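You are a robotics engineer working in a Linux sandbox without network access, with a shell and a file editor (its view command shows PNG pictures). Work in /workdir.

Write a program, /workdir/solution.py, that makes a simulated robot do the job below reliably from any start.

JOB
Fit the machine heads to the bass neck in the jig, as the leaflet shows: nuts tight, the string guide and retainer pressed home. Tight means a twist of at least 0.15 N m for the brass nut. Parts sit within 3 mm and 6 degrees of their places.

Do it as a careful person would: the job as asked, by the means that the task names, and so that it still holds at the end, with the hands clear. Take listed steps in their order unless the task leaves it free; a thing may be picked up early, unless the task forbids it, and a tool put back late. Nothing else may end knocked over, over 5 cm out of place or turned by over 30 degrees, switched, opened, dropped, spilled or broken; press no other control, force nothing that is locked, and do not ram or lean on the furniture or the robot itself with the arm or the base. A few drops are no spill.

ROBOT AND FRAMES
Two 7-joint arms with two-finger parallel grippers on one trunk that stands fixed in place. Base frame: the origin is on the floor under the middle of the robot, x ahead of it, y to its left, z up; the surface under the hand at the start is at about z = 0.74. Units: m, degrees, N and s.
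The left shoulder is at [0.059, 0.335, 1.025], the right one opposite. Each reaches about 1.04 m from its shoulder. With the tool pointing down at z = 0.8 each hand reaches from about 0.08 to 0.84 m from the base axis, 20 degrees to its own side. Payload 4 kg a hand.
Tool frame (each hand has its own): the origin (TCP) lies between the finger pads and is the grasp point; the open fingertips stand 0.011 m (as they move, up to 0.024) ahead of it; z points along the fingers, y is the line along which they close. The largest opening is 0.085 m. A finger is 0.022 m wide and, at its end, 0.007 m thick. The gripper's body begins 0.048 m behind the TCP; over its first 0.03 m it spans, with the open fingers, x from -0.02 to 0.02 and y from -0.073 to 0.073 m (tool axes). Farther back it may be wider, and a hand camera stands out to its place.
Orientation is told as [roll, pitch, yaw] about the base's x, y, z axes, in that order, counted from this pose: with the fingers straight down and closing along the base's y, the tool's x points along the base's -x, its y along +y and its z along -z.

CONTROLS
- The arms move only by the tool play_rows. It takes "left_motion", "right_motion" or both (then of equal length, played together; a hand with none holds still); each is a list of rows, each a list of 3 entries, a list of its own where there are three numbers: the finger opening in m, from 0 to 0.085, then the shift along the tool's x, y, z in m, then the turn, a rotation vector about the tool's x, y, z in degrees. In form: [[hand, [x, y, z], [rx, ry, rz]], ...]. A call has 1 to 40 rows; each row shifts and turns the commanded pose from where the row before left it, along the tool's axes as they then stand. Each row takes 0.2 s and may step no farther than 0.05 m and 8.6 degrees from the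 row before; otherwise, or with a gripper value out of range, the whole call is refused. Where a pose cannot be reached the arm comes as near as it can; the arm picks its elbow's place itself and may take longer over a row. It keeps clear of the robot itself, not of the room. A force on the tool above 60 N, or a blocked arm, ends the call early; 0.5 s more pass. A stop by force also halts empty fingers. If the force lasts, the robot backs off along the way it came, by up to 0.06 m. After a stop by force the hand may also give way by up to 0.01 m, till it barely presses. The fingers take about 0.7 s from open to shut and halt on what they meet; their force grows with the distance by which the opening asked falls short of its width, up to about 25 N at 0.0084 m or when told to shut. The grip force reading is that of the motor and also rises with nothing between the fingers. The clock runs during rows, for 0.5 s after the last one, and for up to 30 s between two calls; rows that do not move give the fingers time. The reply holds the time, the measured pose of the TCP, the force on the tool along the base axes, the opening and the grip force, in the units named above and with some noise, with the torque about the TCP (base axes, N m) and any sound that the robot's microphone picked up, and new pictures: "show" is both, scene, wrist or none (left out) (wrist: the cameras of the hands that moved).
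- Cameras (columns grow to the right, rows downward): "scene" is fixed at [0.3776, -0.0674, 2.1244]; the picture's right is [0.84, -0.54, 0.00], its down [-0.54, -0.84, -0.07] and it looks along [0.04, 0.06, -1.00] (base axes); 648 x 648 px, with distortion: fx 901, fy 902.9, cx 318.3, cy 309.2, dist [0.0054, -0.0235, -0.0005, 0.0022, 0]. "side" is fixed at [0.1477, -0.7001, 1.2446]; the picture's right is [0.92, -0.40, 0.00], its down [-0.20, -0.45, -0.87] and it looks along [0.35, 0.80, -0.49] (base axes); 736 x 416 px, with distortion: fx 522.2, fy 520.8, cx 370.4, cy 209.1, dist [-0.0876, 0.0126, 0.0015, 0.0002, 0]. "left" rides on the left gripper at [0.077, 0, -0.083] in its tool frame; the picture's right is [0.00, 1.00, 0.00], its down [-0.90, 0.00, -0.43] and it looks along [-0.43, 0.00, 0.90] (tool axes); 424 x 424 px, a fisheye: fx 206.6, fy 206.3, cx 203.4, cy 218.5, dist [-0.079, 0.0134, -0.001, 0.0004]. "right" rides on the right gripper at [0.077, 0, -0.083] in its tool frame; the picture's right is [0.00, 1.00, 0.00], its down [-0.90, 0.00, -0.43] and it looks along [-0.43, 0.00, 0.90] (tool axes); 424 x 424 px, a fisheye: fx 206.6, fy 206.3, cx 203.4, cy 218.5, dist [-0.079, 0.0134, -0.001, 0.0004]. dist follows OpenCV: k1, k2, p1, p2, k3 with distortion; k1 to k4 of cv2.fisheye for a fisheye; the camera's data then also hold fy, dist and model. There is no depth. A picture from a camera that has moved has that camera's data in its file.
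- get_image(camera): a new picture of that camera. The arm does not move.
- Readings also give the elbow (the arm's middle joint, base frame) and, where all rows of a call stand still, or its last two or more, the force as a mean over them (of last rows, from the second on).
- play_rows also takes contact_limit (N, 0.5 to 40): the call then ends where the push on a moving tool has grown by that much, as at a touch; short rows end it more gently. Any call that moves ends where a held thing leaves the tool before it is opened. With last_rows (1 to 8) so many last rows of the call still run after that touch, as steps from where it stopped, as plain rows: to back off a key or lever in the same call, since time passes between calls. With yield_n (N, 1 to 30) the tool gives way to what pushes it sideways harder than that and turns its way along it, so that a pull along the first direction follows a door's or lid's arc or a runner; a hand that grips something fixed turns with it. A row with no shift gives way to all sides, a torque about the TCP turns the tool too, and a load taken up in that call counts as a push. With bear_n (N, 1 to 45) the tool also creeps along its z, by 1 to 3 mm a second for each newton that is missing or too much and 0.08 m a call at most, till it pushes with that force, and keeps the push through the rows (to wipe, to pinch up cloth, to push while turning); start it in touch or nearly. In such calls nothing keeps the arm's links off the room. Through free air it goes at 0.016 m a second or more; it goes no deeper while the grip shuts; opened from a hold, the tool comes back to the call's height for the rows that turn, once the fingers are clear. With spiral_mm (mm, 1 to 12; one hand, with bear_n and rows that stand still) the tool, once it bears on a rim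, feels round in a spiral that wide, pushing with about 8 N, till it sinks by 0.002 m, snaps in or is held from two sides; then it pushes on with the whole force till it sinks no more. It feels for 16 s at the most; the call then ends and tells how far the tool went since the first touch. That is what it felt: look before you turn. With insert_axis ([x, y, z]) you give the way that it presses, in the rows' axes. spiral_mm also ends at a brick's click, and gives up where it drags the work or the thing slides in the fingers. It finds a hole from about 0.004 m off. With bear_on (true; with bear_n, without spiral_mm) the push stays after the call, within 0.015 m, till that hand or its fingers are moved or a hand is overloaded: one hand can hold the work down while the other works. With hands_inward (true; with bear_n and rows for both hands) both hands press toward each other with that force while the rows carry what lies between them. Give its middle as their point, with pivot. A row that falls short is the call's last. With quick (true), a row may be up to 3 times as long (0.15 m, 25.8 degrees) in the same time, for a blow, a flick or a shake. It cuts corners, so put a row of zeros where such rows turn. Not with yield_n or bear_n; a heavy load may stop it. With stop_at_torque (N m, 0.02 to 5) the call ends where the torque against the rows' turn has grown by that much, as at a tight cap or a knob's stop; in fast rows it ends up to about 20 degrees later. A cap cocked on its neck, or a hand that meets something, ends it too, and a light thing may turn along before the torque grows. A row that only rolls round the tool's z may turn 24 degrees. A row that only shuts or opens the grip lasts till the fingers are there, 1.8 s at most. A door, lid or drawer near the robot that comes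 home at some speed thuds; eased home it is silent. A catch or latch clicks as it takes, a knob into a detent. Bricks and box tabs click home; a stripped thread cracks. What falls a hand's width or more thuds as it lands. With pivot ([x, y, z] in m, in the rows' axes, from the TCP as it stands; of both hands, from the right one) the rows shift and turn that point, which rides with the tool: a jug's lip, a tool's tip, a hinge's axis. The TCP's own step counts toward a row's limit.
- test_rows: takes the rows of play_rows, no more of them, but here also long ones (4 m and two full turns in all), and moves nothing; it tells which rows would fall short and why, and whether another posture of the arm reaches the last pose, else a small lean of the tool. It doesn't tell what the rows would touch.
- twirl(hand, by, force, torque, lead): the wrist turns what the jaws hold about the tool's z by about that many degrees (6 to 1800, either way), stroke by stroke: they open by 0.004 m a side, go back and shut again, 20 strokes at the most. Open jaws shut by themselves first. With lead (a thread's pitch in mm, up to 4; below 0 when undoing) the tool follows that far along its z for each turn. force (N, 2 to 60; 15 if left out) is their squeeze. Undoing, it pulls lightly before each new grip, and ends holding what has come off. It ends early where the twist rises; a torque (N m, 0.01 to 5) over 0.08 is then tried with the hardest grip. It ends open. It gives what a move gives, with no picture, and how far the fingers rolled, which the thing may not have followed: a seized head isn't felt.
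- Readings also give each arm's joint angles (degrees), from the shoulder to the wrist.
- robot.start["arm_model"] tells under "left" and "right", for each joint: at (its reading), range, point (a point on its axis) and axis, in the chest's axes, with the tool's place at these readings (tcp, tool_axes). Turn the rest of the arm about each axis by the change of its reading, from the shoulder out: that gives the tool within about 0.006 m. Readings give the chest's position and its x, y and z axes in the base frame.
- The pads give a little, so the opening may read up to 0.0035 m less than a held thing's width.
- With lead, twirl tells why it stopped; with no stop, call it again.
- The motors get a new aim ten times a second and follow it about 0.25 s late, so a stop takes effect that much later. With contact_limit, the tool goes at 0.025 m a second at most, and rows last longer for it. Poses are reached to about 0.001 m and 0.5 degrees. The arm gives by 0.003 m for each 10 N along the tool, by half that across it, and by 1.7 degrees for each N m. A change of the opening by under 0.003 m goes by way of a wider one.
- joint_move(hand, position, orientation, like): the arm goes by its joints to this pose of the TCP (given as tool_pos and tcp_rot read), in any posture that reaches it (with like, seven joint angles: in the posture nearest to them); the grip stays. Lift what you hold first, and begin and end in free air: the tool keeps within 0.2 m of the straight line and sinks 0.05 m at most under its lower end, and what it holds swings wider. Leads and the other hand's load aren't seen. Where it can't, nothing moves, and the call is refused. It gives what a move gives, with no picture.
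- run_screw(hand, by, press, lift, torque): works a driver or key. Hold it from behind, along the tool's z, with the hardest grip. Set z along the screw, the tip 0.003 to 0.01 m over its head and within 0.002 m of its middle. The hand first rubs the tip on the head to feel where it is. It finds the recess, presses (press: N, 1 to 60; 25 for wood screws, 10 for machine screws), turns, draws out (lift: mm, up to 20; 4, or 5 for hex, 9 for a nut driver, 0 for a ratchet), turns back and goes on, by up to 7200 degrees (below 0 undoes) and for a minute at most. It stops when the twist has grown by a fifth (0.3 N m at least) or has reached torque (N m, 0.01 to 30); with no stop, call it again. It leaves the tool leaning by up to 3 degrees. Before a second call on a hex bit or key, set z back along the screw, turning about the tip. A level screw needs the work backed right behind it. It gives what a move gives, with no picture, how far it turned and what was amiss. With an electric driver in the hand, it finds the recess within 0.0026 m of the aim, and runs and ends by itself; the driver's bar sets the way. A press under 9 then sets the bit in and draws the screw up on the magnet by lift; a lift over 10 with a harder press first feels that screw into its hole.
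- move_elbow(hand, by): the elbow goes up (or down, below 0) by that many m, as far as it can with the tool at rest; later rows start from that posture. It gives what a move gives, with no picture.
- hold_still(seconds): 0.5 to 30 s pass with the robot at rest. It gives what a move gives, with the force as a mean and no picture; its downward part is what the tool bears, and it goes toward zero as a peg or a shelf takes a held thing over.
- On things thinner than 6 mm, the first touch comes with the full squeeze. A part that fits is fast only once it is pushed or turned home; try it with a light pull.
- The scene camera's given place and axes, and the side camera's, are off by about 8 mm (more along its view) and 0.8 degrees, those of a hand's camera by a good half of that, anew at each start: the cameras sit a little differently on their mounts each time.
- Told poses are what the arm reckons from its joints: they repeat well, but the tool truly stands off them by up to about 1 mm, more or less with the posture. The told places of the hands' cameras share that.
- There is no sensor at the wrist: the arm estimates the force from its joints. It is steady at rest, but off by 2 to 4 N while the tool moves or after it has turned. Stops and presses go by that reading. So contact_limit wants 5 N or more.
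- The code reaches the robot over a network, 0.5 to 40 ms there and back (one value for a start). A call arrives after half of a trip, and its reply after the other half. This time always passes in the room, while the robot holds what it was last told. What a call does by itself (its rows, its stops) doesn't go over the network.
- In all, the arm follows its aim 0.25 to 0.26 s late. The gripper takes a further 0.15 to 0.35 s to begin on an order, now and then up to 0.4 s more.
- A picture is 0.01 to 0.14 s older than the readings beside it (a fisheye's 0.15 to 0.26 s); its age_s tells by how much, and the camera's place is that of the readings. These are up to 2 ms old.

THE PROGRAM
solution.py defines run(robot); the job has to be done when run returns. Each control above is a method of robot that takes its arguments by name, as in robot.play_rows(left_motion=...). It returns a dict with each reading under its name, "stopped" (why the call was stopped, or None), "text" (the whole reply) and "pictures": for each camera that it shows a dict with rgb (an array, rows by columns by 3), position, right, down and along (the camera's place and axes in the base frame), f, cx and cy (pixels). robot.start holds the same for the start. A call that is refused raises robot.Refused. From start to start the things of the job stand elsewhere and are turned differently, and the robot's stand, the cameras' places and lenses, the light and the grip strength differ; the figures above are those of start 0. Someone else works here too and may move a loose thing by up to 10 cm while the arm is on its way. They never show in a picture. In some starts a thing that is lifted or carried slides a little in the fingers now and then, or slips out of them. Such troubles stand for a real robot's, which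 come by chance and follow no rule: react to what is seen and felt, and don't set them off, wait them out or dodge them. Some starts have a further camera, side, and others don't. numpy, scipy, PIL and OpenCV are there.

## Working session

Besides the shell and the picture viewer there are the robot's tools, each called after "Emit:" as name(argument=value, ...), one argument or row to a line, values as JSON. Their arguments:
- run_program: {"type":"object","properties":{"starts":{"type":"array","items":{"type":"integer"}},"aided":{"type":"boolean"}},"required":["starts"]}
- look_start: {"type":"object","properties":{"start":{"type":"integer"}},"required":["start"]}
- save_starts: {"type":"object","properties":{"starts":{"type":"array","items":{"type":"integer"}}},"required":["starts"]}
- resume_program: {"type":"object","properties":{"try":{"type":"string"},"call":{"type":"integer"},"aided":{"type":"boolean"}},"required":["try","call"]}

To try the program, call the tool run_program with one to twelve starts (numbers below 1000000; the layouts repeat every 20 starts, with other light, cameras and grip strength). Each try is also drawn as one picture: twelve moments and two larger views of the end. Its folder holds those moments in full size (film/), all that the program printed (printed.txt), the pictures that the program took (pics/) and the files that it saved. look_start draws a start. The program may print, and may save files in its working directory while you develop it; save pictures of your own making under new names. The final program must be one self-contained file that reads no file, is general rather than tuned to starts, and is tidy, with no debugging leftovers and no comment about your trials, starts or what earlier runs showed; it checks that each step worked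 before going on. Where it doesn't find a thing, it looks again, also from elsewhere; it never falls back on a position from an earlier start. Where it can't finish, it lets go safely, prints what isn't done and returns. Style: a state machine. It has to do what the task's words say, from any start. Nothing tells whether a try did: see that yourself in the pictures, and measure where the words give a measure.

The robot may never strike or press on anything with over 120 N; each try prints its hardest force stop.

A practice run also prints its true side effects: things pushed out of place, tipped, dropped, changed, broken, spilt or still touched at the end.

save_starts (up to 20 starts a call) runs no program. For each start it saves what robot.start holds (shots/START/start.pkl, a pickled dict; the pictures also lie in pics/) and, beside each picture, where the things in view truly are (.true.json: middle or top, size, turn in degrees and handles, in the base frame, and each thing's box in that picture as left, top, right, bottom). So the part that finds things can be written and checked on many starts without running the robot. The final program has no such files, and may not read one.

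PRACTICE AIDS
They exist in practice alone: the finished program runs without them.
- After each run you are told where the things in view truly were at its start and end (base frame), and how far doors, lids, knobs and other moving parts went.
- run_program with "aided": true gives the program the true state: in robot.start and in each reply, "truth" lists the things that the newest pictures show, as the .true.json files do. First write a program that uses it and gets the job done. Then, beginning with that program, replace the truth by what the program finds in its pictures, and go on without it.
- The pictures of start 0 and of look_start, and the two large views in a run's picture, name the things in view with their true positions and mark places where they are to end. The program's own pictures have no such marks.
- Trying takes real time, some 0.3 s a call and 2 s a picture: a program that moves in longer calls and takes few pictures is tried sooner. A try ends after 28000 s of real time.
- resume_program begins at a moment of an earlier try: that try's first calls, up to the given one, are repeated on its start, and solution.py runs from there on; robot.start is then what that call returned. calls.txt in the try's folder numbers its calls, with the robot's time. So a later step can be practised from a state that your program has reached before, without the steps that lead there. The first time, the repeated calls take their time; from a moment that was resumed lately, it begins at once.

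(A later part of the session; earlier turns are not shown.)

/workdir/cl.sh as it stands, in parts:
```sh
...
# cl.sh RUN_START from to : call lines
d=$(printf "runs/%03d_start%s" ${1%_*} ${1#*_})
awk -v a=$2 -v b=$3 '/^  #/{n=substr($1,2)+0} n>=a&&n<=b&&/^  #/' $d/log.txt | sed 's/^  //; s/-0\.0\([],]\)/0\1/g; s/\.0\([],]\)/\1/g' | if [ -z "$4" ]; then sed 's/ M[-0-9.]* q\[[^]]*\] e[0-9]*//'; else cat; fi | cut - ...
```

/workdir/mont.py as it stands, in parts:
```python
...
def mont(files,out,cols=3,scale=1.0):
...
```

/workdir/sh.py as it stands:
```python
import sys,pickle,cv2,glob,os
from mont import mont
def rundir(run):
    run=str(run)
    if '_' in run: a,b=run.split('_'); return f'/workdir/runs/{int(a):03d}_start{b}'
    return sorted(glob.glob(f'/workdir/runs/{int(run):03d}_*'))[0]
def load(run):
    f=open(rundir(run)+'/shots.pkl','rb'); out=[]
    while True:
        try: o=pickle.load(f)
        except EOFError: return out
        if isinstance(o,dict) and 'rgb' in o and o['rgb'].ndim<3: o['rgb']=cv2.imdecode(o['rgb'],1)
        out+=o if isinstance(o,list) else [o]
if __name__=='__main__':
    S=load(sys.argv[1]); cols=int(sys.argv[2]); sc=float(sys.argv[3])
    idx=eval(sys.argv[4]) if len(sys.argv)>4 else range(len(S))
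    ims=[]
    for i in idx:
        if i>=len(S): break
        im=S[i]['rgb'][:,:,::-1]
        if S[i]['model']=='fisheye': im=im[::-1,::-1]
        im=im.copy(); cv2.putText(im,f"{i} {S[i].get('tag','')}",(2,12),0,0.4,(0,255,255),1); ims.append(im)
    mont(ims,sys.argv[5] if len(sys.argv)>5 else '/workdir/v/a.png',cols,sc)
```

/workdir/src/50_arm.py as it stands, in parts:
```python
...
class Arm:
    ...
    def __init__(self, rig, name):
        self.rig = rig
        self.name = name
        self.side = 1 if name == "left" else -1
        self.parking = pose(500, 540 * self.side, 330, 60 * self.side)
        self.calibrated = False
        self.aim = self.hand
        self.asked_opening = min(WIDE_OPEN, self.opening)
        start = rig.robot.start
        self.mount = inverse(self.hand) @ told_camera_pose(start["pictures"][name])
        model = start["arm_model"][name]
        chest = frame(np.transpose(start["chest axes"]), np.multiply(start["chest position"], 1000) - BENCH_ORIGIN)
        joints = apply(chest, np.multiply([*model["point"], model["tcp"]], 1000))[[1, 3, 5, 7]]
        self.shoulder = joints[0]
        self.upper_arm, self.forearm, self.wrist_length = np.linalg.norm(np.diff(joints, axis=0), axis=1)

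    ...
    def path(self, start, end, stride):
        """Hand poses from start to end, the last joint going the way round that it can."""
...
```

Emit:
run_program(
  starts=[302,304,307,316,311,318,300,301,303,305],
  aided=false,
)

```text
start 302: the program ran to its end; ended at 1626 s after 1014 calls; force stops 0; side effects: none; picture: runs/036_start302/film.png
truly, at the start (base frame, m): machine head middle [0.32, 0.409, 0.77], turned 139.0 degrees; machine head middle [0.313, 0.285, 0.77], turned 19.0 degrees; machine head middle [0.417, 0.332, 0.77], turned 16.0 degrees; machine head middle [0.423, 0.243, 0.77], turned -121.0 degrees; bass neck middle [0.268, -0.089, 0.774], turned -89.0 degrees; washer middle [0.557, -0.023, 0.758], turned -91.0 degrees; washer middle [0.556, -0.077, 0.758], turned -91.0 degrees; washer middle [0.554, -0.131, 0.758], turned -91.0 degrees; washer middle [0.553, -0.185, 0.758], turned -91.0 degrees; brass nut middle [0.434, -0.282, 0.744], turned 56.0 degrees; brass nut middle [0.366, -0.1, 0.744], turned -32.0 degrees; brass nut middle [0.347, -0.043, 0.744], turned 137.0 degrees; brass nut middle [0.45, -0.099, 0.756], turned -123.0 degrees; white string guide middle [0.645, 0.333, 0.745], turned 134.0 degrees; black string retainer middle [0.545, 0.034, 0.75], turned -158.0 degrees; green parts board middle [0.533, -0.143, 0.748], turned -91.0 degrees
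truly, at the end (base frame, m): machine head middle [0.389, 0.166, 0.782], turned -90.0 degrees; machine head middle [0.389, 0.102, 0.782], turned -90.0 degrees; machine head middle [0.481, 0.165, 0.782], turned 90.0 degrees; machine head middle [0.481, 0.1, 0.782], turned 89.0 degrees; bass neck middle [0.432, -0.045, 0.78], turned -91.0 degrees; washer middle [0.459, 0.101, 0.784], turned 126.0 degrees; washer middle [0.459, 0.165, 0.784], turned -137.0 degrees; washer middle [0.411, 0.101, 0.784], turned -83.0 degrees; washer middle [0.411, 0.165, 0.784], turned -85.0 degrees; brass nut middle [0.411, 0.166, 0.788], turned 64.0 degrees; brass nut middle [0.411, 0.101, 0.788], turned -61.0 degrees; brass nut middle [0.459, 0.165, 0.788], turned 143.0 degrees; brass nut middle [0.459, 0.101, 0.788], turned -127.0 degrees; white string guide middle [0.434, 0.035, 0.792], turned 89.0 degrees; black string retainer middle [0.434, 0.064, 0.785], turned -160.0 degrees; black power plug middle [0.412, 0.544, 0.746], turned -90.0 degrees
All parts are fitted.

start 304: the program ran to its end; ended at 2072 s after 1218 calls; force stops 0; side effects: none; picture: runs/036_start304/film.png
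truly, at the start (base frame, m): machine head middle [0.626, 0.258, 0.77], turned -8.0 degrees; machine head middle [0.366, 0.298, 0.77], turned 24.0 degrees; machine head middle [0.397, 0.21, 0.77], turned 94.0 degrees; machine head middle [0.502, 0.153, 0.77], turned -38.0 degrees; bass neck middle [0.292, -0.154, 0.774], turned -90.0 degrees; washer middle [0.558, -0.134, 0.758], turned -93.0 degrees; washer middle [0.555, -0.188, 0.758], turned -93.0 degrees; washer middle [0.552, -0.241, 0.758], turned -93.0 degrees; washer middle [0.549, -0.295, 0.758], turned -93.0 degrees; brass nut middle [0.52, -0.08, 0.744], turned 104.0 degrees; brass nut middle [0.227, -0.095, 0.744], turned -142.0 degrees; brass nut middle [0.372, 0.038, 0.75], turned 164.0 degrees; brass nut middle [0.464, -0.153, 0.751], turned -136.0 degrees; white string guide middle [0.304, 0.132, 0.745], turned 33.0 degrees; black string retainer middle [0.44, -0.397, 0.75], turned 145.0 degrees; green parts board middle [0.531, -0.252, 0.748], turned -93.0 degrees
truly, at the end (base frame, m): machine head middle [0.389, 0.066, 0.782], turned -90.0 degrees; machine head middle [0.389, 0.002, 0.782], turned -92.0 degrees; machine head middle [0.481, 0.065, 0.782], turned 90.0 degrees; machine head middle [0.481, 0.0, 0.782], turned 88.0 degrees; bass neck middle [0.435, -0.145, 0.78], turned -90.0 degrees; washer middle [0.459, 0.002, 0.784], turned -90.0 degrees; washer middle [0.459, 0.065, 0.784], turned -69.0 degrees; washer middle [0.412, 0.002, 0.784], turned -96.0 degrees; washer middle [0.412, 0.066, 0.784], turned -84.0 degrees; brass nut middle [0.459, 0.001, 0.788], turned 51.0 degrees; brass nut middle [0.411, 0.066, 0.788], turned -154.0 degrees; brass nut middle [0.459, 0.066, 0.788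], turned -149.0 degrees; brass nut middle [0.411, 0.001, 0.788], turned -4.0 degrees; white string guide middle [0.435, -0.065, 0.792], turned 89.0 degrees; black string retainer middle [0.436, -0.036, 0.785], turned 87.0 degrees; pedal board middle [0.572, 0.67, 0.8], turned -90.0 degrees
pick: the right hand fell short of its goal (stopped in row 6 (right hand): the held thing left the tool; the commanded pose is now the measured one)
pick: the right hand fell short of its goal (stopped in row 6 (right hand): the held thing left the tool; the commanded pose is now the measured one)
search: the right hand fell short of its goal (out of reach)
All parts are fitted.

start 307: the program ran to its end; ended at 1894 s after 1137 calls; force stops 0; side effects: none; picture: runs/036_start307/film.png
truly, at the start (base frame, m): machine head middle [0.35, 0.308, 0.77], turned -68.0 degrees; machine head middle [0.352, 0.116, 0.77], turned -7.0 degrees; machine head middle [0.554, 0.126, 0.77], turned 18.0 degrees; machine head middle [0.459, 0.193, 0.77], turned 128.0 degrees; bass neck middle [0.276, -0.208, 0.774], turned -92.0 degrees; washer middle [0.556, -0.12, 0.758], turned -90.0 degrees; washer middle [0.556, -0.174, 0.758], turned -90.0 degrees; washer middle [0.556, -0.228, 0.758], turned -90.0 degrees; washer middle [0.556, -0.282, 0.758], turned -90.0 degrees; brass nut middle [0.487, -0.264, 0.749], turned 116.0 degrees; brass nut middle [0.452, -0.031, 0.756], turned -160.0 degrees; brass nut middle [0.405, -0.154, 0.75], turned 42.0 degrees; brass nut middle [0.496, 0.024, 0.751], turned -110.0 degrees; white string guide middle [0.682, 0.146, 0.745], turned 163.0 degrees; black string retainer middle [0.396, -0.335, 0.75], turned -148.0 degrees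; green parts board middle [0.535, -0.24, 0.748], turned -90.0 degrees
truly, at the end (base frame, m): machine head middle [0.389, 0.066, 0.782], turned -91.0 degrees; machine head middle [0.389, 0.002, 0.782], turned -92.0 degrees; machine head middle [0.481, 0.001, 0.782], turned 89.0 degrees; machine head middle [0.481, 0.064, 0.782], turned 89.0 degrees; bass neck middle [0.433, -0.146, 0.78], turned -91.0 degrees; washer middle [0.459, 0.001, 0.784], turned -93.0 degrees; washer middle [0.459, 0.065, 0.784], turned -82.0 degrees; washer middle [0.411, 0.001, 0.784], turned -69.0 degrees; washer middle [0.412, 0.065, 0.784], turned -64.0 degrees; brass nut middle [0.411, 0.001, 0.788], turned 47.0 degrees; brass nut middle [0.459, 0.065, 0.788], turned 129.0 degrees; brass nut middle [0.459, 0.001, 0.788], turned -69.0 degrees; brass nut middle [0.411, 0.065, 0.788], turned 166.0 degrees; white string guide middle [0.434, -0.066, 0.792], turned 89.0 degrees; black string retainer middle [0.434, -0.037, 0.785], turned -118.0 degrees; black power plug middle [0.412, 0.526, 0.746], turned -90.0 degrees
pick: the nut is not in the fingers
pick: the nut is not in the fingers
pick: the nut is no longer between the fingers
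locate: the nut is not where it was seen
All parts are fitted.

start 316: the program ran to its end; ended at 1544 s after 934 calls; force stops 0; side effects: none; picture: runs/036_start316/film.png
truly, at the start (base frame, m): machine head middle [0.465, 0.313, 0.77], turned -89.0 degrees; machine head middle [0.601, 0.349, 0.77], turned 45.0 degrees; machine head middle [0.323, 0.397, 0.77], turned -19.0 degrees; machine head middle [0.315, 0.236, 0.77], turned 60.0 degrees; bass neck middle [0.289, -0.124, 0.774], turned -91.0 degrees; washer middle [0.539, 0.003, 0.758], turned -92.0 degrees; washer middle [0.537, -0.051, 0.758], turned -92.0 degrees; washer middle [0.535, -0.105, 0.758], turned -92.0 degrees; washer middle [0.534, -0.159, 0.758], turned -92.0 degrees; brass nut middle [0.5, -0.305, 0.744], turned -135.0 degrees; brass nut middle [0.62, -0.267, 0.744], turned -152.0 degrees; brass nut middle [0.382, -0.277, 0.744], turned -119.0 degrees; brass nut middle [0.374, -0.008, 0.744], turned -138.0 degrees; white string guide middle [0.58, 0.26, 0.745], turned -61.0 degrees; black string retainer middle [0.378, -0.146, 0.75], turned 165.0 degrees; green parts board middle [0.514, -0.116, 0.748], turned -92.0 degrees
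truly, at the end (base frame, m): machine head middle [0.481, 0.1, 0.782], turned 89.0 degrees; machine head middle [0.389, 0.102, 0.782], turned -90.0 degrees; machine head middle [0.389, 0.166, 0.782], turned -92.0 degrees; machine head middle [0.481, 0.164, 0.782], turned 89.0 degrees; bass neck middle [0.434, -0.046, 0.78], turned -90.0 degrees; washer middle [0.458, 0.101, 0.784], turned 163.0 degrees; washer middle [0.459, 0.166, 0.784], turned -124.0 degrees; washer middle [0.411, 0.101, 0.784], turned 131.0 degrees; washer middle [0.411, 0.166, 0.784], turned -161.0 degrees; brass nut middle [0.411, 0.102, 0.788], turned -126.0 degrees; brass nut middle [0.411, 0.165, 0.788], turned -158.0 degrees; brass nut middle [0.459, 0.165, 0.788], turned 163.0 degrees; brass nut middle [0.459, 0.101, 0.788], turned 122.0 degrees; white string guide middle [0.435, 0.035, 0.792], turned -90.0 degrees; black string retainer middle [0.435, 0.063, 0.785], turned 164.0 degrees; black power plug middle [0.412, 0.544, 0.746], turned -90.0 degrees
All parts are fitted.

start 311: the program ran to its end; ended at 1665 s after 998 calls; force stops 0; side effects: none; picture: runs/036_start311/film.png
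truly, at the start (base frame, m): machine head middle [0.318, 0.091, 0.77], turned -180.0 degrees; machine head middle [0.398, 0.151, 0.77], turned 83.0 degrees; machine head middle [0.557, 0.192, 0.77], turned -89.0 degrees; machine head middle [0.425, 0.242, 0.77], turned -29.0 degrees; bass neck middle [0.392, -0.149, 0.774], turned -90.0 degrees; washer middle [0.636, -0.145, 0.758], turned -91.0 degrees; washer middle [0.636, -0.199, 0.758], turned -91.0 degrees; washer middle [0.635, -0.253, 0.758], turned -91.0 degrees; washer middle [0.634, -0.307, 0.758], turned -91.0 degrees; brass nut middle [0.636, -0.048, 0.744], turned 69.0 degrees; brass nut middle [0.707, -0.353, 0.744], turned -18.0 degrees; brass nut middle [0.468, -0.161, 0.744], turned 94.0 degrees; brass nut middle [0.527, -0.148, 0.756], turned -52.0 degrees; white string guide middle [0.635, 0.092, 0.745], turned -58.0 degrees; black string retainer middle [0.477, -0.312, 0.75], turned 89.0 degrees; green parts board middle [0.614, -0.264, 0.748], turned -91.0 degrees
truly, at the end (base frame, m): machine head middle [0.489, 0.066, 0.782], turned -90.0 degrees; machine head middle [0.581, 0.065, 0.782], turned 90.0 degrees; machine head middle [0.581, 0.0, 0.782], turned 89.0 degrees; machine head middle [0.489, 0.002, 0.782], turned -90.0 degrees; bass neck middle [0.533, -0.145, 0.78], turned -91.0 degrees; washer middle [0.558, 0.002, 0.784], turned -22.0 degrees; washer middle [0.56, 0.065, 0.784], turned -173.0 degrees; washer middle [0.511, 0.002, 0.784], turned 179.0 degrees; washer middle [0.511, 0.065, 0.784], turned -66.0 degrees; brass nut middle [0.559, 0.001, 0.788], turned 50.0 degrees; brass nut middle [0.511, 0.066, 0.788], turned 5.0 degrees; brass nut middle [0.511, 0.002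, 0.788], turned 58.0 degrees; brass nut middle [0.559, 0.066, 0.788], turned -54.0 degrees; white string guide middle [0.534, -0.064, 0.792], turned -90.0 degrees; black string retainer middle [0.535, -0.036, 0.785], turned 91.0 degrees; black power plug middle [0.512, 0.526, 0.746], turned -90.0 degrees
All parts are fitted.

start 318: the program ran to its end; ended at 1851 s after 1146 calls; force stops 0; side effects: none; picture: runs/036_start318/film.png
truly, at the start (base frame, m): machine head middle [0.553, 0.095, 0.77], turned -154.0 degrees; machine head middle [0.448, 0.055, 0.77], turned 130.0 degrees; machine head middle [0.591, 0.204, 0.77], turned -94.0 degrees; machine head middle [0.683, -0.029, 0.77], turned -19.0 degrees; bass neck middle [0.411, -0.262, 0.774], turned -87.0 degrees; washer middle [0.706, -0.17, 0.758], turned -90.0 degrees; washer middle [0.706, -0.224, 0.758], turned -90.0 degrees; washer middle [0.706, -0.278, 0.758], turned -90.0 degrees; washer middle [0.706, -0.332, 0.758], turned -90.0 degrees; brass nut middle [0.666, -0.472, 0.744], turned -145.0 degrees; brass nut middle [0.612, -0.198, 0.751], turned 175.0 degrees; brass nut middle [0.557, -0.439, 0.744], turned 109.0 degrees; brass nut middle [0.502, -0.206, 0.744], turned 151.0 degrees; white string guide middle [0.682, 0.163, 0.745], turned -95.0 degrees; black string retainer middle [0.518, -0.301, 0.75], turned -37.0 degrees; cork neck cradle middle [0.411, -0.261, 0.751], turned -87.0 degrees
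truly, at the end (base frame, m): machine head middle [0.631, 0.014, 0.782], turned 88.0 degrees; machine head middle [0.539, -0.048, 0.782], turned -92.0 degrees; machine head middle [0.539, 0.016, 0.782], turned -91.0 degrees; machine head middle [0.631, -0.05, 0.782], turned 88.0 degrees; bass neck middle [0.584, -0.196, 0.78], turned -91.0 degrees; washer middle [0.609, -0.049, 0.784], turned -111.0 degrees; washer middle [0.608, 0.015, 0.784], turned 28.0 degrees; washer middle [0.56, -0.049, 0.784], turned -76.0 degrees; washer middle [0.561, 0.016, 0.784], turned 11.0 degrees; brass nut middle [0.561, 0.015, 0.788], turned -146.0 degrees; brass nut middle [0.609, 0.015, 0.788], turned 148.0 degrees; brass nut middle [0.609, -0.049, 0.788], turned 77.0 degrees; brass nut middle [0.561, -0.049, 0.788], turned 92.0 degrees; white string guide middle [0.585, -0.115, 0.792], turned -90.0 degrees; black string retainer middle [0.585, -0.087, 0.785], turned -36.0 degrees; red patch plug middle [0.56, 0.557, 0.747], turned -90.0 degrees
fit: the machine head does not go into its seat
All parts are fitted.

start 300: the program ran to its end; ended at 1830 s after 1154 calls; force stops 0; side effects: none; picture: runs/036_start300/film.png
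truly, at the start (base frame, m): machine head middle [0.595, 0.132, 0.77], turned -21.0 degrees; machine head middle [0.408, 0.398, 0.77], turned -63.0 degrees; machine head middle [0.328, 0.317, 0.77], turned -69.0 degrees; machine head middle [0.572, 0.298, 0.77], turned 4.0 degrees; bass neck middle [0.348, -0.079, 0.774], turned -88.0 degrees; washer middle [0.606, -0.02, 0.758], turned -90.0 degrees; washer middle [0.606, -0.074, 0.758], turned -90.0 degrees; washer middle [0.606, -0.128, 0.758], turned -90.0 degrees; washer middle [0.606, -0.182, 0.758], turned -90.0 degrees; brass nut middle [0.433, 0.037, 0.744], turned -41.0 degrees; brass nut middle [0.277, 0.015, 0.744], turned 16.0 degrees; brass nut middle [0.482, -0.306, 0.744], turned -165.0 degrees; brass nut middle [0.434, -0.176, 0.744], turned -39.0 degrees; white string guide middle [0.584, 0.042, 0.745], turned 131.0 degrees; black string retainer middle [0.426, -0.067, 0.75], turned 38.0 degrees; cork neck cradle middle [0.348, -0.078, 0.751], turned -88.0 degrees
truly, at the end (base frame, m): machine head middle [0.531, 0.1, 0.782], turned 88.0 degrees; machine head middle [0.439, 0.166, 0.782], turned -92.0 degrees; machine head middle [0.439, 0.101, 0.782], turned -90.0 degrees; machine head middle [0.531, 0.164, 0.782], turned 88.0 degrees; bass neck middle [0.481, -0.045, 0.78], turned -91.0 degrees; washer middle [0.509, 0.102, 0.784], turned 146.0 degrees; washer middle [0.508, 0.165, 0.784], turned -123.0 degrees; washer middle [0.461, 0.101, 0.784], turned 50.0 degrees; washer middle [0.462, 0.165, 0.784], turned -85.0 degrees; brass nut middle [0.509, 0.101, 0.788], turned -147.0 degrees; brass nut middle [0.509, 0.165, 0.788], turned 5.0 degrees; brass nut middle [0.461, 0.165, 0.788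], turned 142.0 degrees; brass nut middle [0.461, 0.101, 0.788], turned -85.0 degrees; white string guide middle [0.483, 0.035, 0.792], turned 89.0 degrees; black string retainer middle [0.484, 0.064, 0.785], turned 33.0 degrees; black power plug middle [0.462, 0.544, 0.746], turned -90.0 degrees
fit: the machine head does not go into its seat
All parts are fitted.

start 301: the program ran to its end; ended at 1660 s after 1024 calls; force stops 0; side effects: none; picture: runs/036_start301/film.png
truly, at the start (base frame, m): machine head middle [0.367, 0.158, 0.77], turned -68.0 degrees; machine head middle [0.388, 0.065, 0.77], turned -179.0 degrees; machine head middle [0.764, 0.156, 0.77], turned 86.0 degrees; machine head middle [0.615, 0.094, 0.77], turned -45.0 degrees; bass neck middle [0.376, -0.239, 0.774], turned -92.0 degrees; washer middle [0.637, -0.179, 0.758], turned -86.0 degrees; washer middle [0.641, -0.233, 0.758], turned -86.0 degrees; washer middle [0.645, -0.287, 0.758], turned -86.0 degrees; washer middle [0.648, -0.341, 0.758], turned -86.0 degrees; brass nut middle [0.478, -0.285, 0.744], turned 150.0 degrees; brass nut middle [0.452, -0.209, 0.744], turned -14.0 degrees; brass nut middle [0.709, -0.444, 0.744], turned -60.0 degrees; brass nut middle [0.539, -0.444, 0.744], turned -35.0 degrees; white string guide middle [0.547, 0.273, 0.745], turned 98.0 degrees; black string retainer middle [0.588, -0.126, 0.75], turned 82.0 degrees; green parts board middle [0.624, -0.3, 0.748], turned -86.0 degrees
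truly, at the end (base frame, m): machine head middle [0.489, -0.048, 0.782], turned -90.0 degrees; machine head middle [0.581, 0.015, 0.782], turned 90.0 degrees; machine head middle [0.489, 0.016, 0.782], turned -90.0 degrees; machine head middle [0.581, -0.05, 0.782], turned 89.0 degrees; bass neck middle [0.534, -0.195, 0.78], turned -91.0 degrees; washer middle [0.56, -0.048, 0.784], turned -74.0 degrees; washer middle [0.56, 0.016, 0.784], turned -67.0 degrees; washer middle [0.512, -0.048, 0.784], turned -58.0 degrees; washer middle [0.511, 0.015, 0.784], turned -62.0 degrees; brass nut middle [0.511, -0.049, 0.788], turned 87.0 degrees; brass nut middle [0.559, -0.049, 0.788], turned -127.0 degrees; brass nut middle [0.511, 0.016, 0.788], turned -63.0 degrees; brass nut middle [0.559, 0.015, 0.788], turned -96.0 degrees; white string guide middle [0.535, -0.115, 0.792], turned 89.0 degrees; black string retainer middle [0.535, -0.086, 0.785], turned 80.0 degrees; red patch plug middle [0.51, 0.557, 0.747], turned -90.0 degrees
pick: the nut is no longer between the fingers
locate: the nut is not where it was seen
All parts are fitted.

start 303: the program ran to its end; ended at 1892 s after 1154 calls; force stops 0; side effects: none; picture: runs/036_start303/film.png
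truly, at the start (base frame, m): machine head middle [0.328, 0.325, 0.77], turned 19.0 degrees; machine head middle [0.449, 0.195, 0.77], turned -50.0 degrees; machine head middle [0.503, 0.321, 0.77], turned 137.0 degrees; machine head middle [0.56, 0.176, 0.77], turned -94.0 degrees; bass neck middle [0.331, -0.079, 0.774], turned -87.0 degrees; washer middle [0.606, -0.07, 0.758], turned -90.0 degrees; washer middle [0.606, -0.124, 0.758], turned -90.0 degrees; washer middle [0.606, -0.178, 0.758], turned -90.0 degrees; washer middle [0.606, -0.232, 0.758], turned -90.0 degrees; brass nut middle [0.487, -0.004, 0.756], turned -164.0 degrees; brass nut middle [0.736, -0.291, 0.744], turned 66.0 degrees; brass nut middle [0.402, -0.149, 0.744], turned -69.0 degrees; brass nut middle [0.612, -0.372, 0.744], turned -5.0 degrees; white string guide middle [0.669, 0.316, 0.745], turned 176.0 degrees; black string retainer middle [0.49, -0.309, 0.75], turned -100.0 degrees; green parts board middle [0.585, -0.19, 0.748], turned -90.0 degrees
truly, at the end (base frame, m): machine head middle [0.439, 0.116, 0.782], turned -90.0 degrees; machine head middle [0.531, 0.115, 0.782], turned 90.0 degrees; machine head middle [0.439, 0.052, 0.782], turned -91.0 degrees; machine head middle [0.531, 0.05, 0.782], turned 89.0 degrees; bass neck middle [0.483, -0.096, 0.78], turned -91.0 degrees; washer middle [0.509, 0.051, 0.784], turned 149.0 degrees; washer middle [0.509, 0.115, 0.784], turned -122.0 degrees; washer middle [0.462, 0.051, 0.784], turned 87.0 degrees; washer middle [0.461, 0.116, 0.784], turned 82.0 degrees; brass nut middle [0.509, 0.051, 0.788], turned 173.0 degrees; brass nut middle [0.461, 0.051, 0.788], turned 85.0 degrees; brass nut middle [0.509, 0.115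, 0.788], turned -97.0 degrees; brass nut middle [0.461, 0.116, 0.788], turned 1.0 degrees; white string guide middle [0.485, -0.015, 0.792], turned 90.0 degrees; black string retainer middle [0.485, 0.013, 0.785], turned -72.0 degrees; black power plug middle [0.462, 0.536, 0.746], turned -90.0 degrees
fit: the neck does not go into its seat
pick: the washer is not in the fingers
pick: the washer is not in the fingers
All parts are fitted.

start 305: the program ran to its end; ended at 1811 s after 1103 calls; force stops 0; side effects: none; picture: runs/036_start305/film.png
truly, at the start (base frame, m): machine head middle [0.404, 0.278, 0.77], turned 65.0 degrees; machine head middle [0.522, 0.383, 0.77], turned -108.0 degrees; machine head middle [0.559, 0.204, 0.77], turned -121.0 degrees; machine head middle [0.62, 0.312, 0.77], turned -100.0 degrees; bass neck middle [0.338, -0.058, 0.774], turned -85.0 degrees; washer middle [0.606, -0.02, 0.758], turned -90.0 degrees; washer middle [0.606, -0.074, 0.758], turned -90.0 degrees; washer middle [0.606, -0.128, 0.758], turned -90.0 degrees; washer middle [0.606, -0.182, 0.758], turned -90.0 degrees; brass nut middle [0.437, -0.004, 0.744], turned -69.0 degrees; brass nut middle [0.503, -0.038, 0.756], turned -23.0 degrees; brass nut middle [0.536, 0.126, 0.756], turned 67.0 degrees; brass nut middle [0.45, -0.247, 0.744], turned 144.0 degrees; white string guide middle [0.475, 0.301, 0.745], turned 158.0 degrees; black string retainer middle [0.442, -0.171, 0.75], turned -77.0 degrees; green parts board middle [0.585, -0.14, 0.748], turned -90.0 degrees
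truly, at the end (base frame, m): machine head middle [0.531, 0.165, 0.782], turned 89.0 degrees; machine head middle [0.439, 0.166, 0.782], turned -90.0 degrees; machine head middle [0.531, 0.1, 0.782], turned 88.0 degrees; machine head middle [0.439, 0.102, 0.782], turned -92.0 degrees; bass neck middle [0.484, -0.046, 0.78], turned -91.0 degrees; washer middle [0.509, 0.101, 0.784], turned -98.0 degrees; washer middle [0.51, 0.165, 0.784], turned 140.0 degrees; washer middle [0.461, 0.101, 0.784], turned -37.0 degrees; washer middle [0.461, 0.165, 0.784], turned 151.0 degrees; brass nut middle [0.509, 0.165, 0.788], turned -81.0 degrees; brass nut middle [0.461, 0.101, 0.788], turned -61.0 degrees; brass nut middle [0.509, 0.101, 0.788], turned -15.0 degrees; brass nut middle [0.461, 0.166, 0.788], turned 101.0 degrees; white string guide middle [0.485, 0.035, 0.792], turned 89.0 degrees; black string retainer middle [0.485, 0.063, 0.785], turned -49.0 degrees; black power plug middle [0.462, 0.544, 0.746], turned -90.0 degrees
pick: the nut is no longer between the fingers
locate: the nut is not where it was seen
All parts are fitted.
```

```bash
cd /workdir && cp solution.py v/solution_036.py && cp -r src v/src_036 && ls runs/036_start303 runs/036_start303/film && head -5 runs/036_start303/calls.txt | cut -c1-600; cat runs/036_start303/printed.txt; df -h /workdir | tail -1
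```

```text
runs/036_start303:
calls.txt
film
film.png
pics
printed.txt
solution.py

runs/036_start303/film:
00_0s.png
01_58s.png
02_100s.png
03_205s.png
04_290s.png
05_471s.png
06_653s.png
07_947s.png
08_1107s.png
09_1365s.png
10_1595s.png
11_1892s.png
1 3.4 s play_rows
2 4.7 s play_rows
3 4.7 s get_image
4 7.3 s play_rows
5 7.3 s get_image
fit: the neck does not go into its seat
pick: the washer is not in the fingers
pick: the washer is not in the fingers
All parts are fitted.
/dev/vda        252G  6.1G   76G   8% /
```

View /workdir/runs/036_start303/film.png

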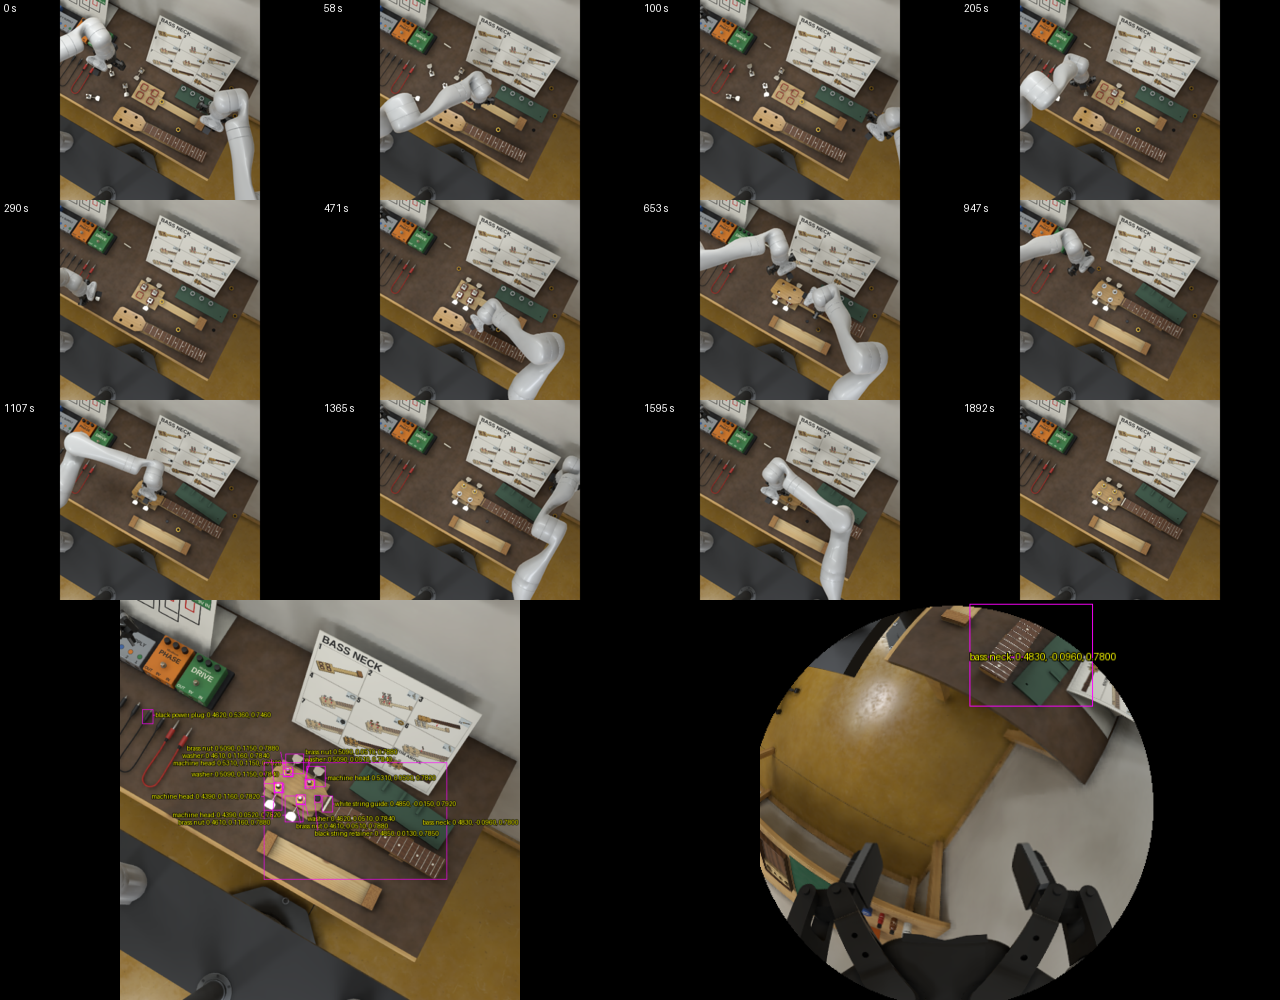

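```bash
cd /workdir && for s in 318 300 303; do echo == $s; python3 - <<E
L=[l.split() for l in open('runs/036_start$s/calls.txt')]
n=0;k=0
for l in L:
    if l[3]=='get_image':
        k+=1
        if n>35: print('call',l[0],'t',l[1],'after',n,'rows calls; picture no',k)
        n=0
    else: n+=1
E
done; ls runs/036_start318/pics | head -12; ls runs/036_start318/pics | wc -l; cat mont.py | head -30; cat off.py
```

```text
== 318
call 241 t 375.1 after 107 rows calls; picture no 47
call 669 t 1073.1 after 104 rows calls; picture no 134
call 803 t 1292.3 after 104 rows calls; picture no 143
call 932 t 1502.4 after 94 rows calls; picture no 152
call 1058 t 1722.6 after 98 rows calls; picture no 161
== 300
call 218 t 325.1 after 111 rows calls; picture no 41
call 674 t 1061.2 after 93 rows calls; picture no 132
call 802 t 1282.5 after 101 rows calls; picture no 141
call 935 t 1497.6 after 105 rows calls; picture no 150
call 1065 t 1713.2 after 102 rows calls; picture no 159
== 303
call 364 t 612.8 after 78 rows calls; picture no 89
call 705 t 1150.0 after 94 rows calls; picture no 155
call 824 t 1345.2 after 89 rows calls; picture no 164
call 953 t 1565.9 after 90 rows calls; picture no 173
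call 1076 t 1777.0 after 91 rows calls; picture no 182
000_left.json
000_left.png
000_right.json
000_right.png
000_scene.json
000_scene.png
000_side.json
000_side.png
005_right.json
005_right.png
007_right.json
007_right.png
364
import sys,cv2,numpy as np
def mont(files,out,cols=3,scale=1.0):
    ims=[cv2.imread(f) if isinstance(f,str) else f for f in files]
    ims=[cv2.resize(i,None,fx=scale,fy=scale,interpolation=cv2.INTER_CUBIC if scale>1 else cv2.INTER_AREA) for i in ims]
    h=max(i.shape[0] for i in ims);w=max(i.shape[1] for i in ims)
    rows=(len(ims)+cols-1)//cols
    M=np.zeros((rows*h,cols*w,3),np.uint8)
    for k,i in enumerate(ims):
        if i.ndim==2:i=cv2.cvtColor(i,cv2.COLOR_GRAY2BGR)
        M[(k//cols)*h:(k//cols)*h+i.shape[0],(k%cols)*w:(k%cols)*w+i.shape[1]]=i
    cv2.imwrite(out,M)
if __name__=='__main__':
    mont(sys.argv[4:],sys.argv[1],int(sys.argv[2]),float(sys.argv[3]))
import os; os.environ['OPENBLAS_NUM_THREADS']='1'
from core import *
import pickle,time
from sh import load, rundir
from mont import mont
np.set_printoptions(precision=2,suppress=True,linewidth=220)
RUNS=[104,105,107,110,111,113,115,117,118,119]
def mkview(p,mount=None,offset=None):
    c=p['cam']
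    r=p['read']; ro,pi,ya=r[c+'_tcp_rot']; H=pose(*(np.array(r[c+'_tool_pos'])*1000-BENCH_ORIGIN),ya,pi,ro); w=r[c+'_grip_width']*1000
    if mount is None: mount=p.get('mount',inverse(H)@told_camera_pose(p))
    H[:3,3]+=p.get('offset',0) if offset is None else offset
    v=View(p,H,mount,w)
    v.p=p; v.tag=p['tag']; v.cam=c; v.mount=mount; return v
def bgr(im): return np.clip(im[...,::-1],0,255).astype(np.uint8).copy()
def label(im,t): cv2.putText(im,str(t),(2,12),0,0.42,(0,255,255),1); return im
def ortho(v,P,x,y,res,z,grid=20):
    X,Y=np.meshgrid(np.arange(x[0],x[1],res),np.arange(y[1],y[0],-res))
    im=bgr(sample(v.rgb,v.project(apply(P,np.stack([X,Y,0*X+z],-1))),cv2.INTER_CUBIC))
    for a in range(int(np.ceil(x[0]/grid))*grid,int(x[1]),grid):
        c=int((a-x[0])/res); cv2.putText(im,str(a),(c-8,10),0,0.3,(255,255,0))
        for b in range(int(np.ceil(y[0]/grid))*grid,int(y[1]),grid): cv2.circle(im,(c,int((y[1]-b)/res)),1,(255,255,0),-1)
    return im
def over(v,shape,P,size=240,half=None,at=None,gain=1.3,text='',img=None,draw=True):
    idx,ol,_=shape.edges_seen_from(apply(inverse(P),v.eye)); u=v.project(apply(P,shape.points[idx]))
    c=(u.min(0)+u.max(0))/2 if at is None else v.project(apply(P,at))
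    h=half or (u.max(0)-u.min(0)).max()/2*1.25+6; k=size/(2*h)
    M=np.array([[-k,0,size/2+k*c[0]],[0,-k,size/2+k*c[1]]])
    im=bgr(cv2.warpAffine((v.rgb if img is None else img).astype(np.float32),M,(size,size),flags=cv2.INTER_CUBIC)*gain)
    if draw:
        for q,o in zip(u@M[:,:2].T+M[:,2],ol): cv2.circle(im,tuple(np.round(q).astype(int)),1 if k>7 else 0,(0,255,0) if o else (255,255,0),-1)
    return label(im,text)
def tpose(t): return pose(*(np.array(t['centre'])*1000-BENCH_ORIGIN),t.get('yaw',0))
def six(P): return np.r_[P[:3,3],Rotation.from_matrix(P[:3,:3]).as_euler('xyz',degrees=True)]
def views(s):
    C=pickle.load(open('/workdir/v/cal.pkl','rb'))[s]
    return [mkview(p,C[p['cam']][1]) for p in load('14_%d'%s)],C['left'][0]
def truth_of(v,name): return [t for t in v.p['truth'] if name in t['name']]
class Run:
    """A recorded run: views, and the program's knowledge at any state."""
    def __init__(s,run):
        import dev
        s.d=rundir(run); s.P=load(run); s.S=dev.states(s.d)
    def view(s,i): return mkview(s.P[i])
    def job(s,pic):
        import dev,core
        j=Assembly(dev.Replay(s.d)); dev.restore(j,[S for S in s.S if S['pic']<=pic][-1],vars(core)); return j
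    def views(s,idx): return s.job(idx[0]).without_leaflet([s.view(i) for i in idx])
```

```bash
cd /workdir && cat > pl.py <<'E'
"""pl.py RUN from to [scale cols]: montage of the pictures of a plain run between two calls."""
import sys,glob,cv2,json,os
from mont import mont
d=glob.glob('runs/%03d_start%s'%(int(sys.argv[1].split('_')[0]),sys.argv[1].split('_')[1]))[0]
a,b=int(sys.argv[2]),int(sys.argv[3])
fs=sorted([f for f in glob.glob(d+'/pics/*.png') if a<=int(os.path.basename(f).split('_')[0])<=b],key=lambda f:int(os.path.basename(f).split('_')[0]))
ims=[]
for f in fs:
    im=cv2.imread(f); cv2.putText(im,os.path.basename(f),(2,14),0,0.5,(0,255,255)); ims.append(im)
    j=json.load(open(f[:-3]+'json')); print(os.path.basename(f),j['position'],j['along'])
mont(ims,'v/m.png',int(sys.argv[5]) if len(sys.argv)>5 else 3,float(sys.argv[4]) if len(sys.argv)>4 else 1)
E
python3 pl.py 36_300 85 240 1 4; cat runs/036_start300/pics/005_right.json; echo; sed -n 88,125p runs/036_start300/calls.txt | tr '\n' ';'
```

```text
087_left.png [0.5754, 0.0806, 0.9132] [0.1677, 0.4012, -0.9005]
100_left.png [0.5855, 0.1003, 0.8781] [-0.4299, 0.0007, -0.9029]
108_left.png [0.5547, 0.1713, 0.9292] [-0.428, -0.0054, -0.9038]
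110_left.png [0.5574, 0.0312, 0.9285] [-0.4301, -0.0057, -0.9027]
113_left.png [0.5978, 0.2276, 0.9292] [-0.4297, -0.0057, -0.903]
115_left.png [0.5967, 0.3679, 0.9289] [-0.4303, -0.0059, -0.9027]
117_left.png [0.5755, 0.2429, 0.9138] [-0.0165, 0.4327, -0.9014]
129_left.png [0.5865, 0.1641, 0.8779] [-0.4299, 0.0029, -0.9029]

88 176.4 s get_image;89 178.7 s play_rows;90 178.7 s get_image;91 181.6 s play_rows;92 181.6 s get_image;93 183.9 s play_rows;94 183.9 s get_image;95 190.3 s play_rows;96 190.3 s get_image;97 193.3 s play_rows;98 194.2 s play_rows;99 195.1 s play_rows;100 196.0 s play_rows;101 196.9 s play_rows;102 199.0 s play_rows;103 200.3 s play_rows;104 202.4 s play_rows;105 207.9 s play_rows;106 207.9 s get_image;107 208.9 s play_rows;108 209.8 s play_rows;109 210.7 s play_rows;110 211.6 s play_rows;111 212.5 s play_rows;112 213.4 s play_rows;113 215.0 s play_rows;114 215.9 s play_rows;115 216.8 s play_rows;116 218.3 s play_rows;117 219.2 s play_rows;118 220.2 s play_rows;119 221.1 s play_rows;120 222.0 s play_rows;121 222.9 s play_rows;122 223.8 s play_rows;123 224.7 s play_rows;124 225.6 s play_rows;125 227.0 s play_rows;cat: runs/036_start300/pics/005_right.json: No such file or directory
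```

View /workdir/v/m.png

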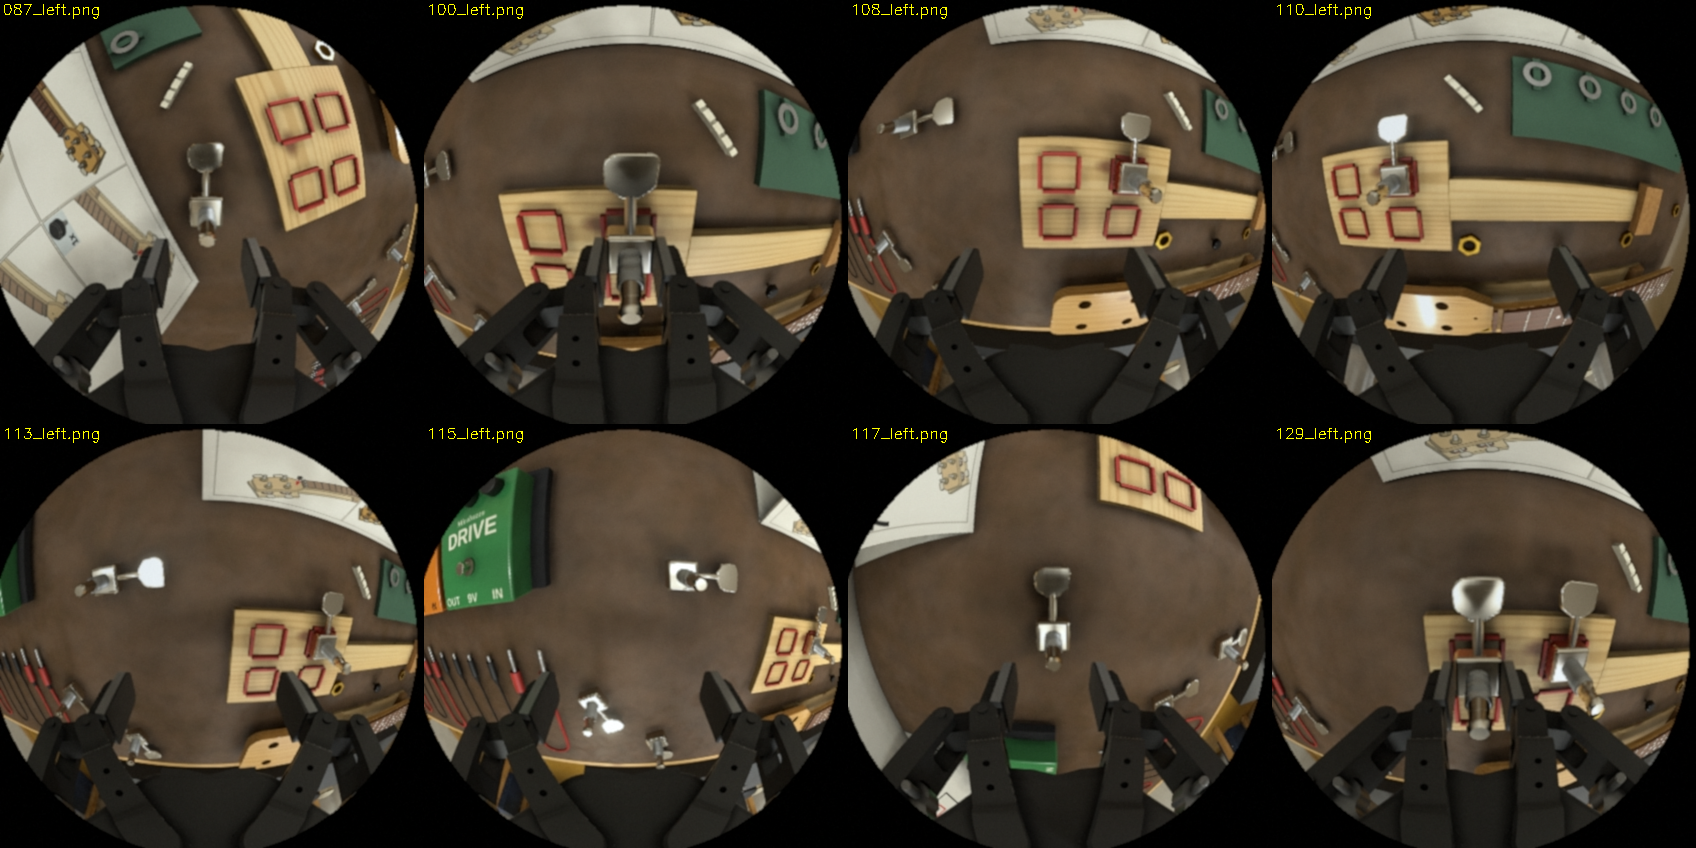

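```bash
cd /workdir && ls runs/036_start300/pics/*.png | sed 's/.*\///' | sort -n | head -60 | tr '\n' ' '; echo; grep get_image runs/036_start300/calls.txt | head -56 | awk '{printf $1" "}'; echo; ls runs/036_start300/pics/*.png | wc -l; grep -c get_image runs/036_start300/calls.txt;  ls runs/036_start318/pics/*.png | sed 's/.*\///' | sort -n | head -60 | tr '\n' ' '; echo; grep get_image runs/036_start318/calls.txt | head -56 | awk '{printf $1" "}'
```

```text
000_left.png 000_right.png 000_scene.png 000_side.png 004_right.png 006_right.png 009_right.png 012_right.png 014_right.png 016_right.png 019_right.png 021_right.png 024_right.png 028_left.png 031_left.png 033_left.png 036_left.png 038_left.png 041_left.png 044_left.png 046_left.png 048_left.png 051_left.png 053_left.png 055_left.png 058_left.png 060_left.png 062_left.png 066_right.png 069_right.png 071_right.png 073_right.png 076_right.png 078_right.png 081_right.png 083_right.png 087_left.png 100_left.png 108_left.png 110_left.png 113_left.png 115_left.png 117_left.png 129_left.png 249_left.png 251_left.png 253_left.png 255_left.png 258_left.png 260_left.png 262_left.png 264_left.png 266_left.png 280_left.png 292_left.png 294_left.png 297_left.png 299_left.png 301_left.png 315_left.png 
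3 5 7 9 11 13 15 17 19 22 24 26 28 30 32 34 36 38 40 42 44 46 48 50 53 55 57 59 61 63 65 67 70 81 88 90 92 94 96 106 218 220 222 224 226 228 230 232 234 246 258 260 262 264 266 279 
180
176
000_left.png 000_right.png 000_scene.png 000_side.png 005_right.png 007_right.png 010_right.png 013_right.png 015_right.png 017_right.png 020_right.png 022_right.png 025_right.png 029_left.png 032_left.png 034_left.png 036_left.png 039_left.png 041_left.png 044_left.png 046_left.png 048_left.png 051_left.png 053_left.png 056_left.png 060_right.png 062_right.png 065_right.png 067_right.png 069_right.png 072_right.png 074_right.png 076_right.png 079_right.png 082_right.png 084_right.png 086_right.png 099_right.png 112_right.png 114_right.png 116_right.png 119_right.png 121_right.png 132_right.png 141_right.png 144_right.png 146_right.png 148_right.png 150_right.png 159_right.png 274_right.png 276_right.png 278_right.png 280_right.png 282_right.png 284_right.png 287_right.png 289_right.png 291_right.png 305_right.png 
4 6 8 10 12 14 16 18 20 23 25 27 29 31 33 35 37 39 41 43 45 48 50 52 54 56 58 60 62 64 66 68 70 81 92 94 96 98 100 109 118 120 122 124 126 133 241 243 245 247 249 251 253 255 257 270 
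```

```bash
cd /workdir && python3 - <<'E'
import cv2
from mont import mont
ims=[]
for d,fs in (('036_start300',['100_left','129_left','280_left','266_left']),('036_start318',['132_right','159_right','305_right','150_right'])):
    for f in fs:
        im=cv2.imread(f'runs/{d}/pics/{f}.png')[130:340,100:310]; im=cv2.resize(im,None,fx=2,fy=2,interpolation=cv2.INTER_CUBIC); cv2.putText(im,d[-3:]+' '+f,(2,14),0,0.5,(0,255,255)); ims.append(im)
mont(ims,'v/m.png',4)
E
sed -n 106,218p runs/036_start300/calls.txt | awk '{printf "%.1f ", $2-p; p=$2}'; echo; sed -n 133,241p runs/036_start318/calls.txt | awk '{printf "%.1f ", $2-p; p=$2}'
```

```text
207.9 1.0 0.9 0.9 0.9 0.9 0.9 1.6 0.9 0.9 1.5 0.9 1.0 0.9 0.9 0.9 0.9 0.9 0.9 1.4 0.9 0.9 0.9 0.9 0.9 0.9 0.9 0.9 1.5 0.9 0.9 0.9 1.0 0.9 0.9 0.9 0.9 1.6 0.9 0.9 0.9 0.9 0.9 0.9 0.9 0.9 1.5 0.9 0.9 0.9 0.9 0.9 0.9 0.9 0.9 1.7 0.9 0.9 0.9 0.9 0.9 0.9 0.9 0.9 1.7 0.9 0.9 0.9 0.9 0.9 0.9 0.9 0.9 1.4 0.9 0.9 0.9 0.9 0.9 0.9 1.0 0.9 1.5 0.9 0.9 0.9 0.9 0.9 0.9 1.0 0.9 1.4 0.9 0.9 0.9 1.6 0.9 1.0 0.9 0.9 0.9 0.9 0.9 0.9 1.4 0.9 0.9 5.4 2.4 1.5 1.9 1.9 0.0 
257.3 1.1 1.8 0.9 0.9 1.0 1.6 0.9 0.9 0.9 0.9 1.0 0.9 0.9 0.9 1.6 0.9 0.9 0.9 1.0 0.9 0.9 0.9 0.9 1.6 0.9 0.9 0.9 0.9 0.9 1.0 1.6 0.9 1.0 0.9 0.9 0.9 0.9 1.0 0.9 1.5 1.0 0.9 0.9 0.9 1.0 1.0 0.9 0.9 1.5 0.9 0.9 0.9 1.0 0.9 0.9 0.9 0.9 1.7 1.0 0.9 0.9 0.9 0.9 0.9 1.0 0.9 1.6 1.0 0.9 0.9 0.9 0.9 0.9 1.0 0.9 1.3 1.0 0.9 0.9 0.9 0.9 1.7 0.9 0.9 0.9 1.0 0.9 0.9 0.9 0.9 2.2 0.9 1.0 0.9 0.9 0.9 0.9 0.9 1.0 1.8 0.9 0.9 6.7 2.3 1.3 1.9 2.0 0.0 
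```

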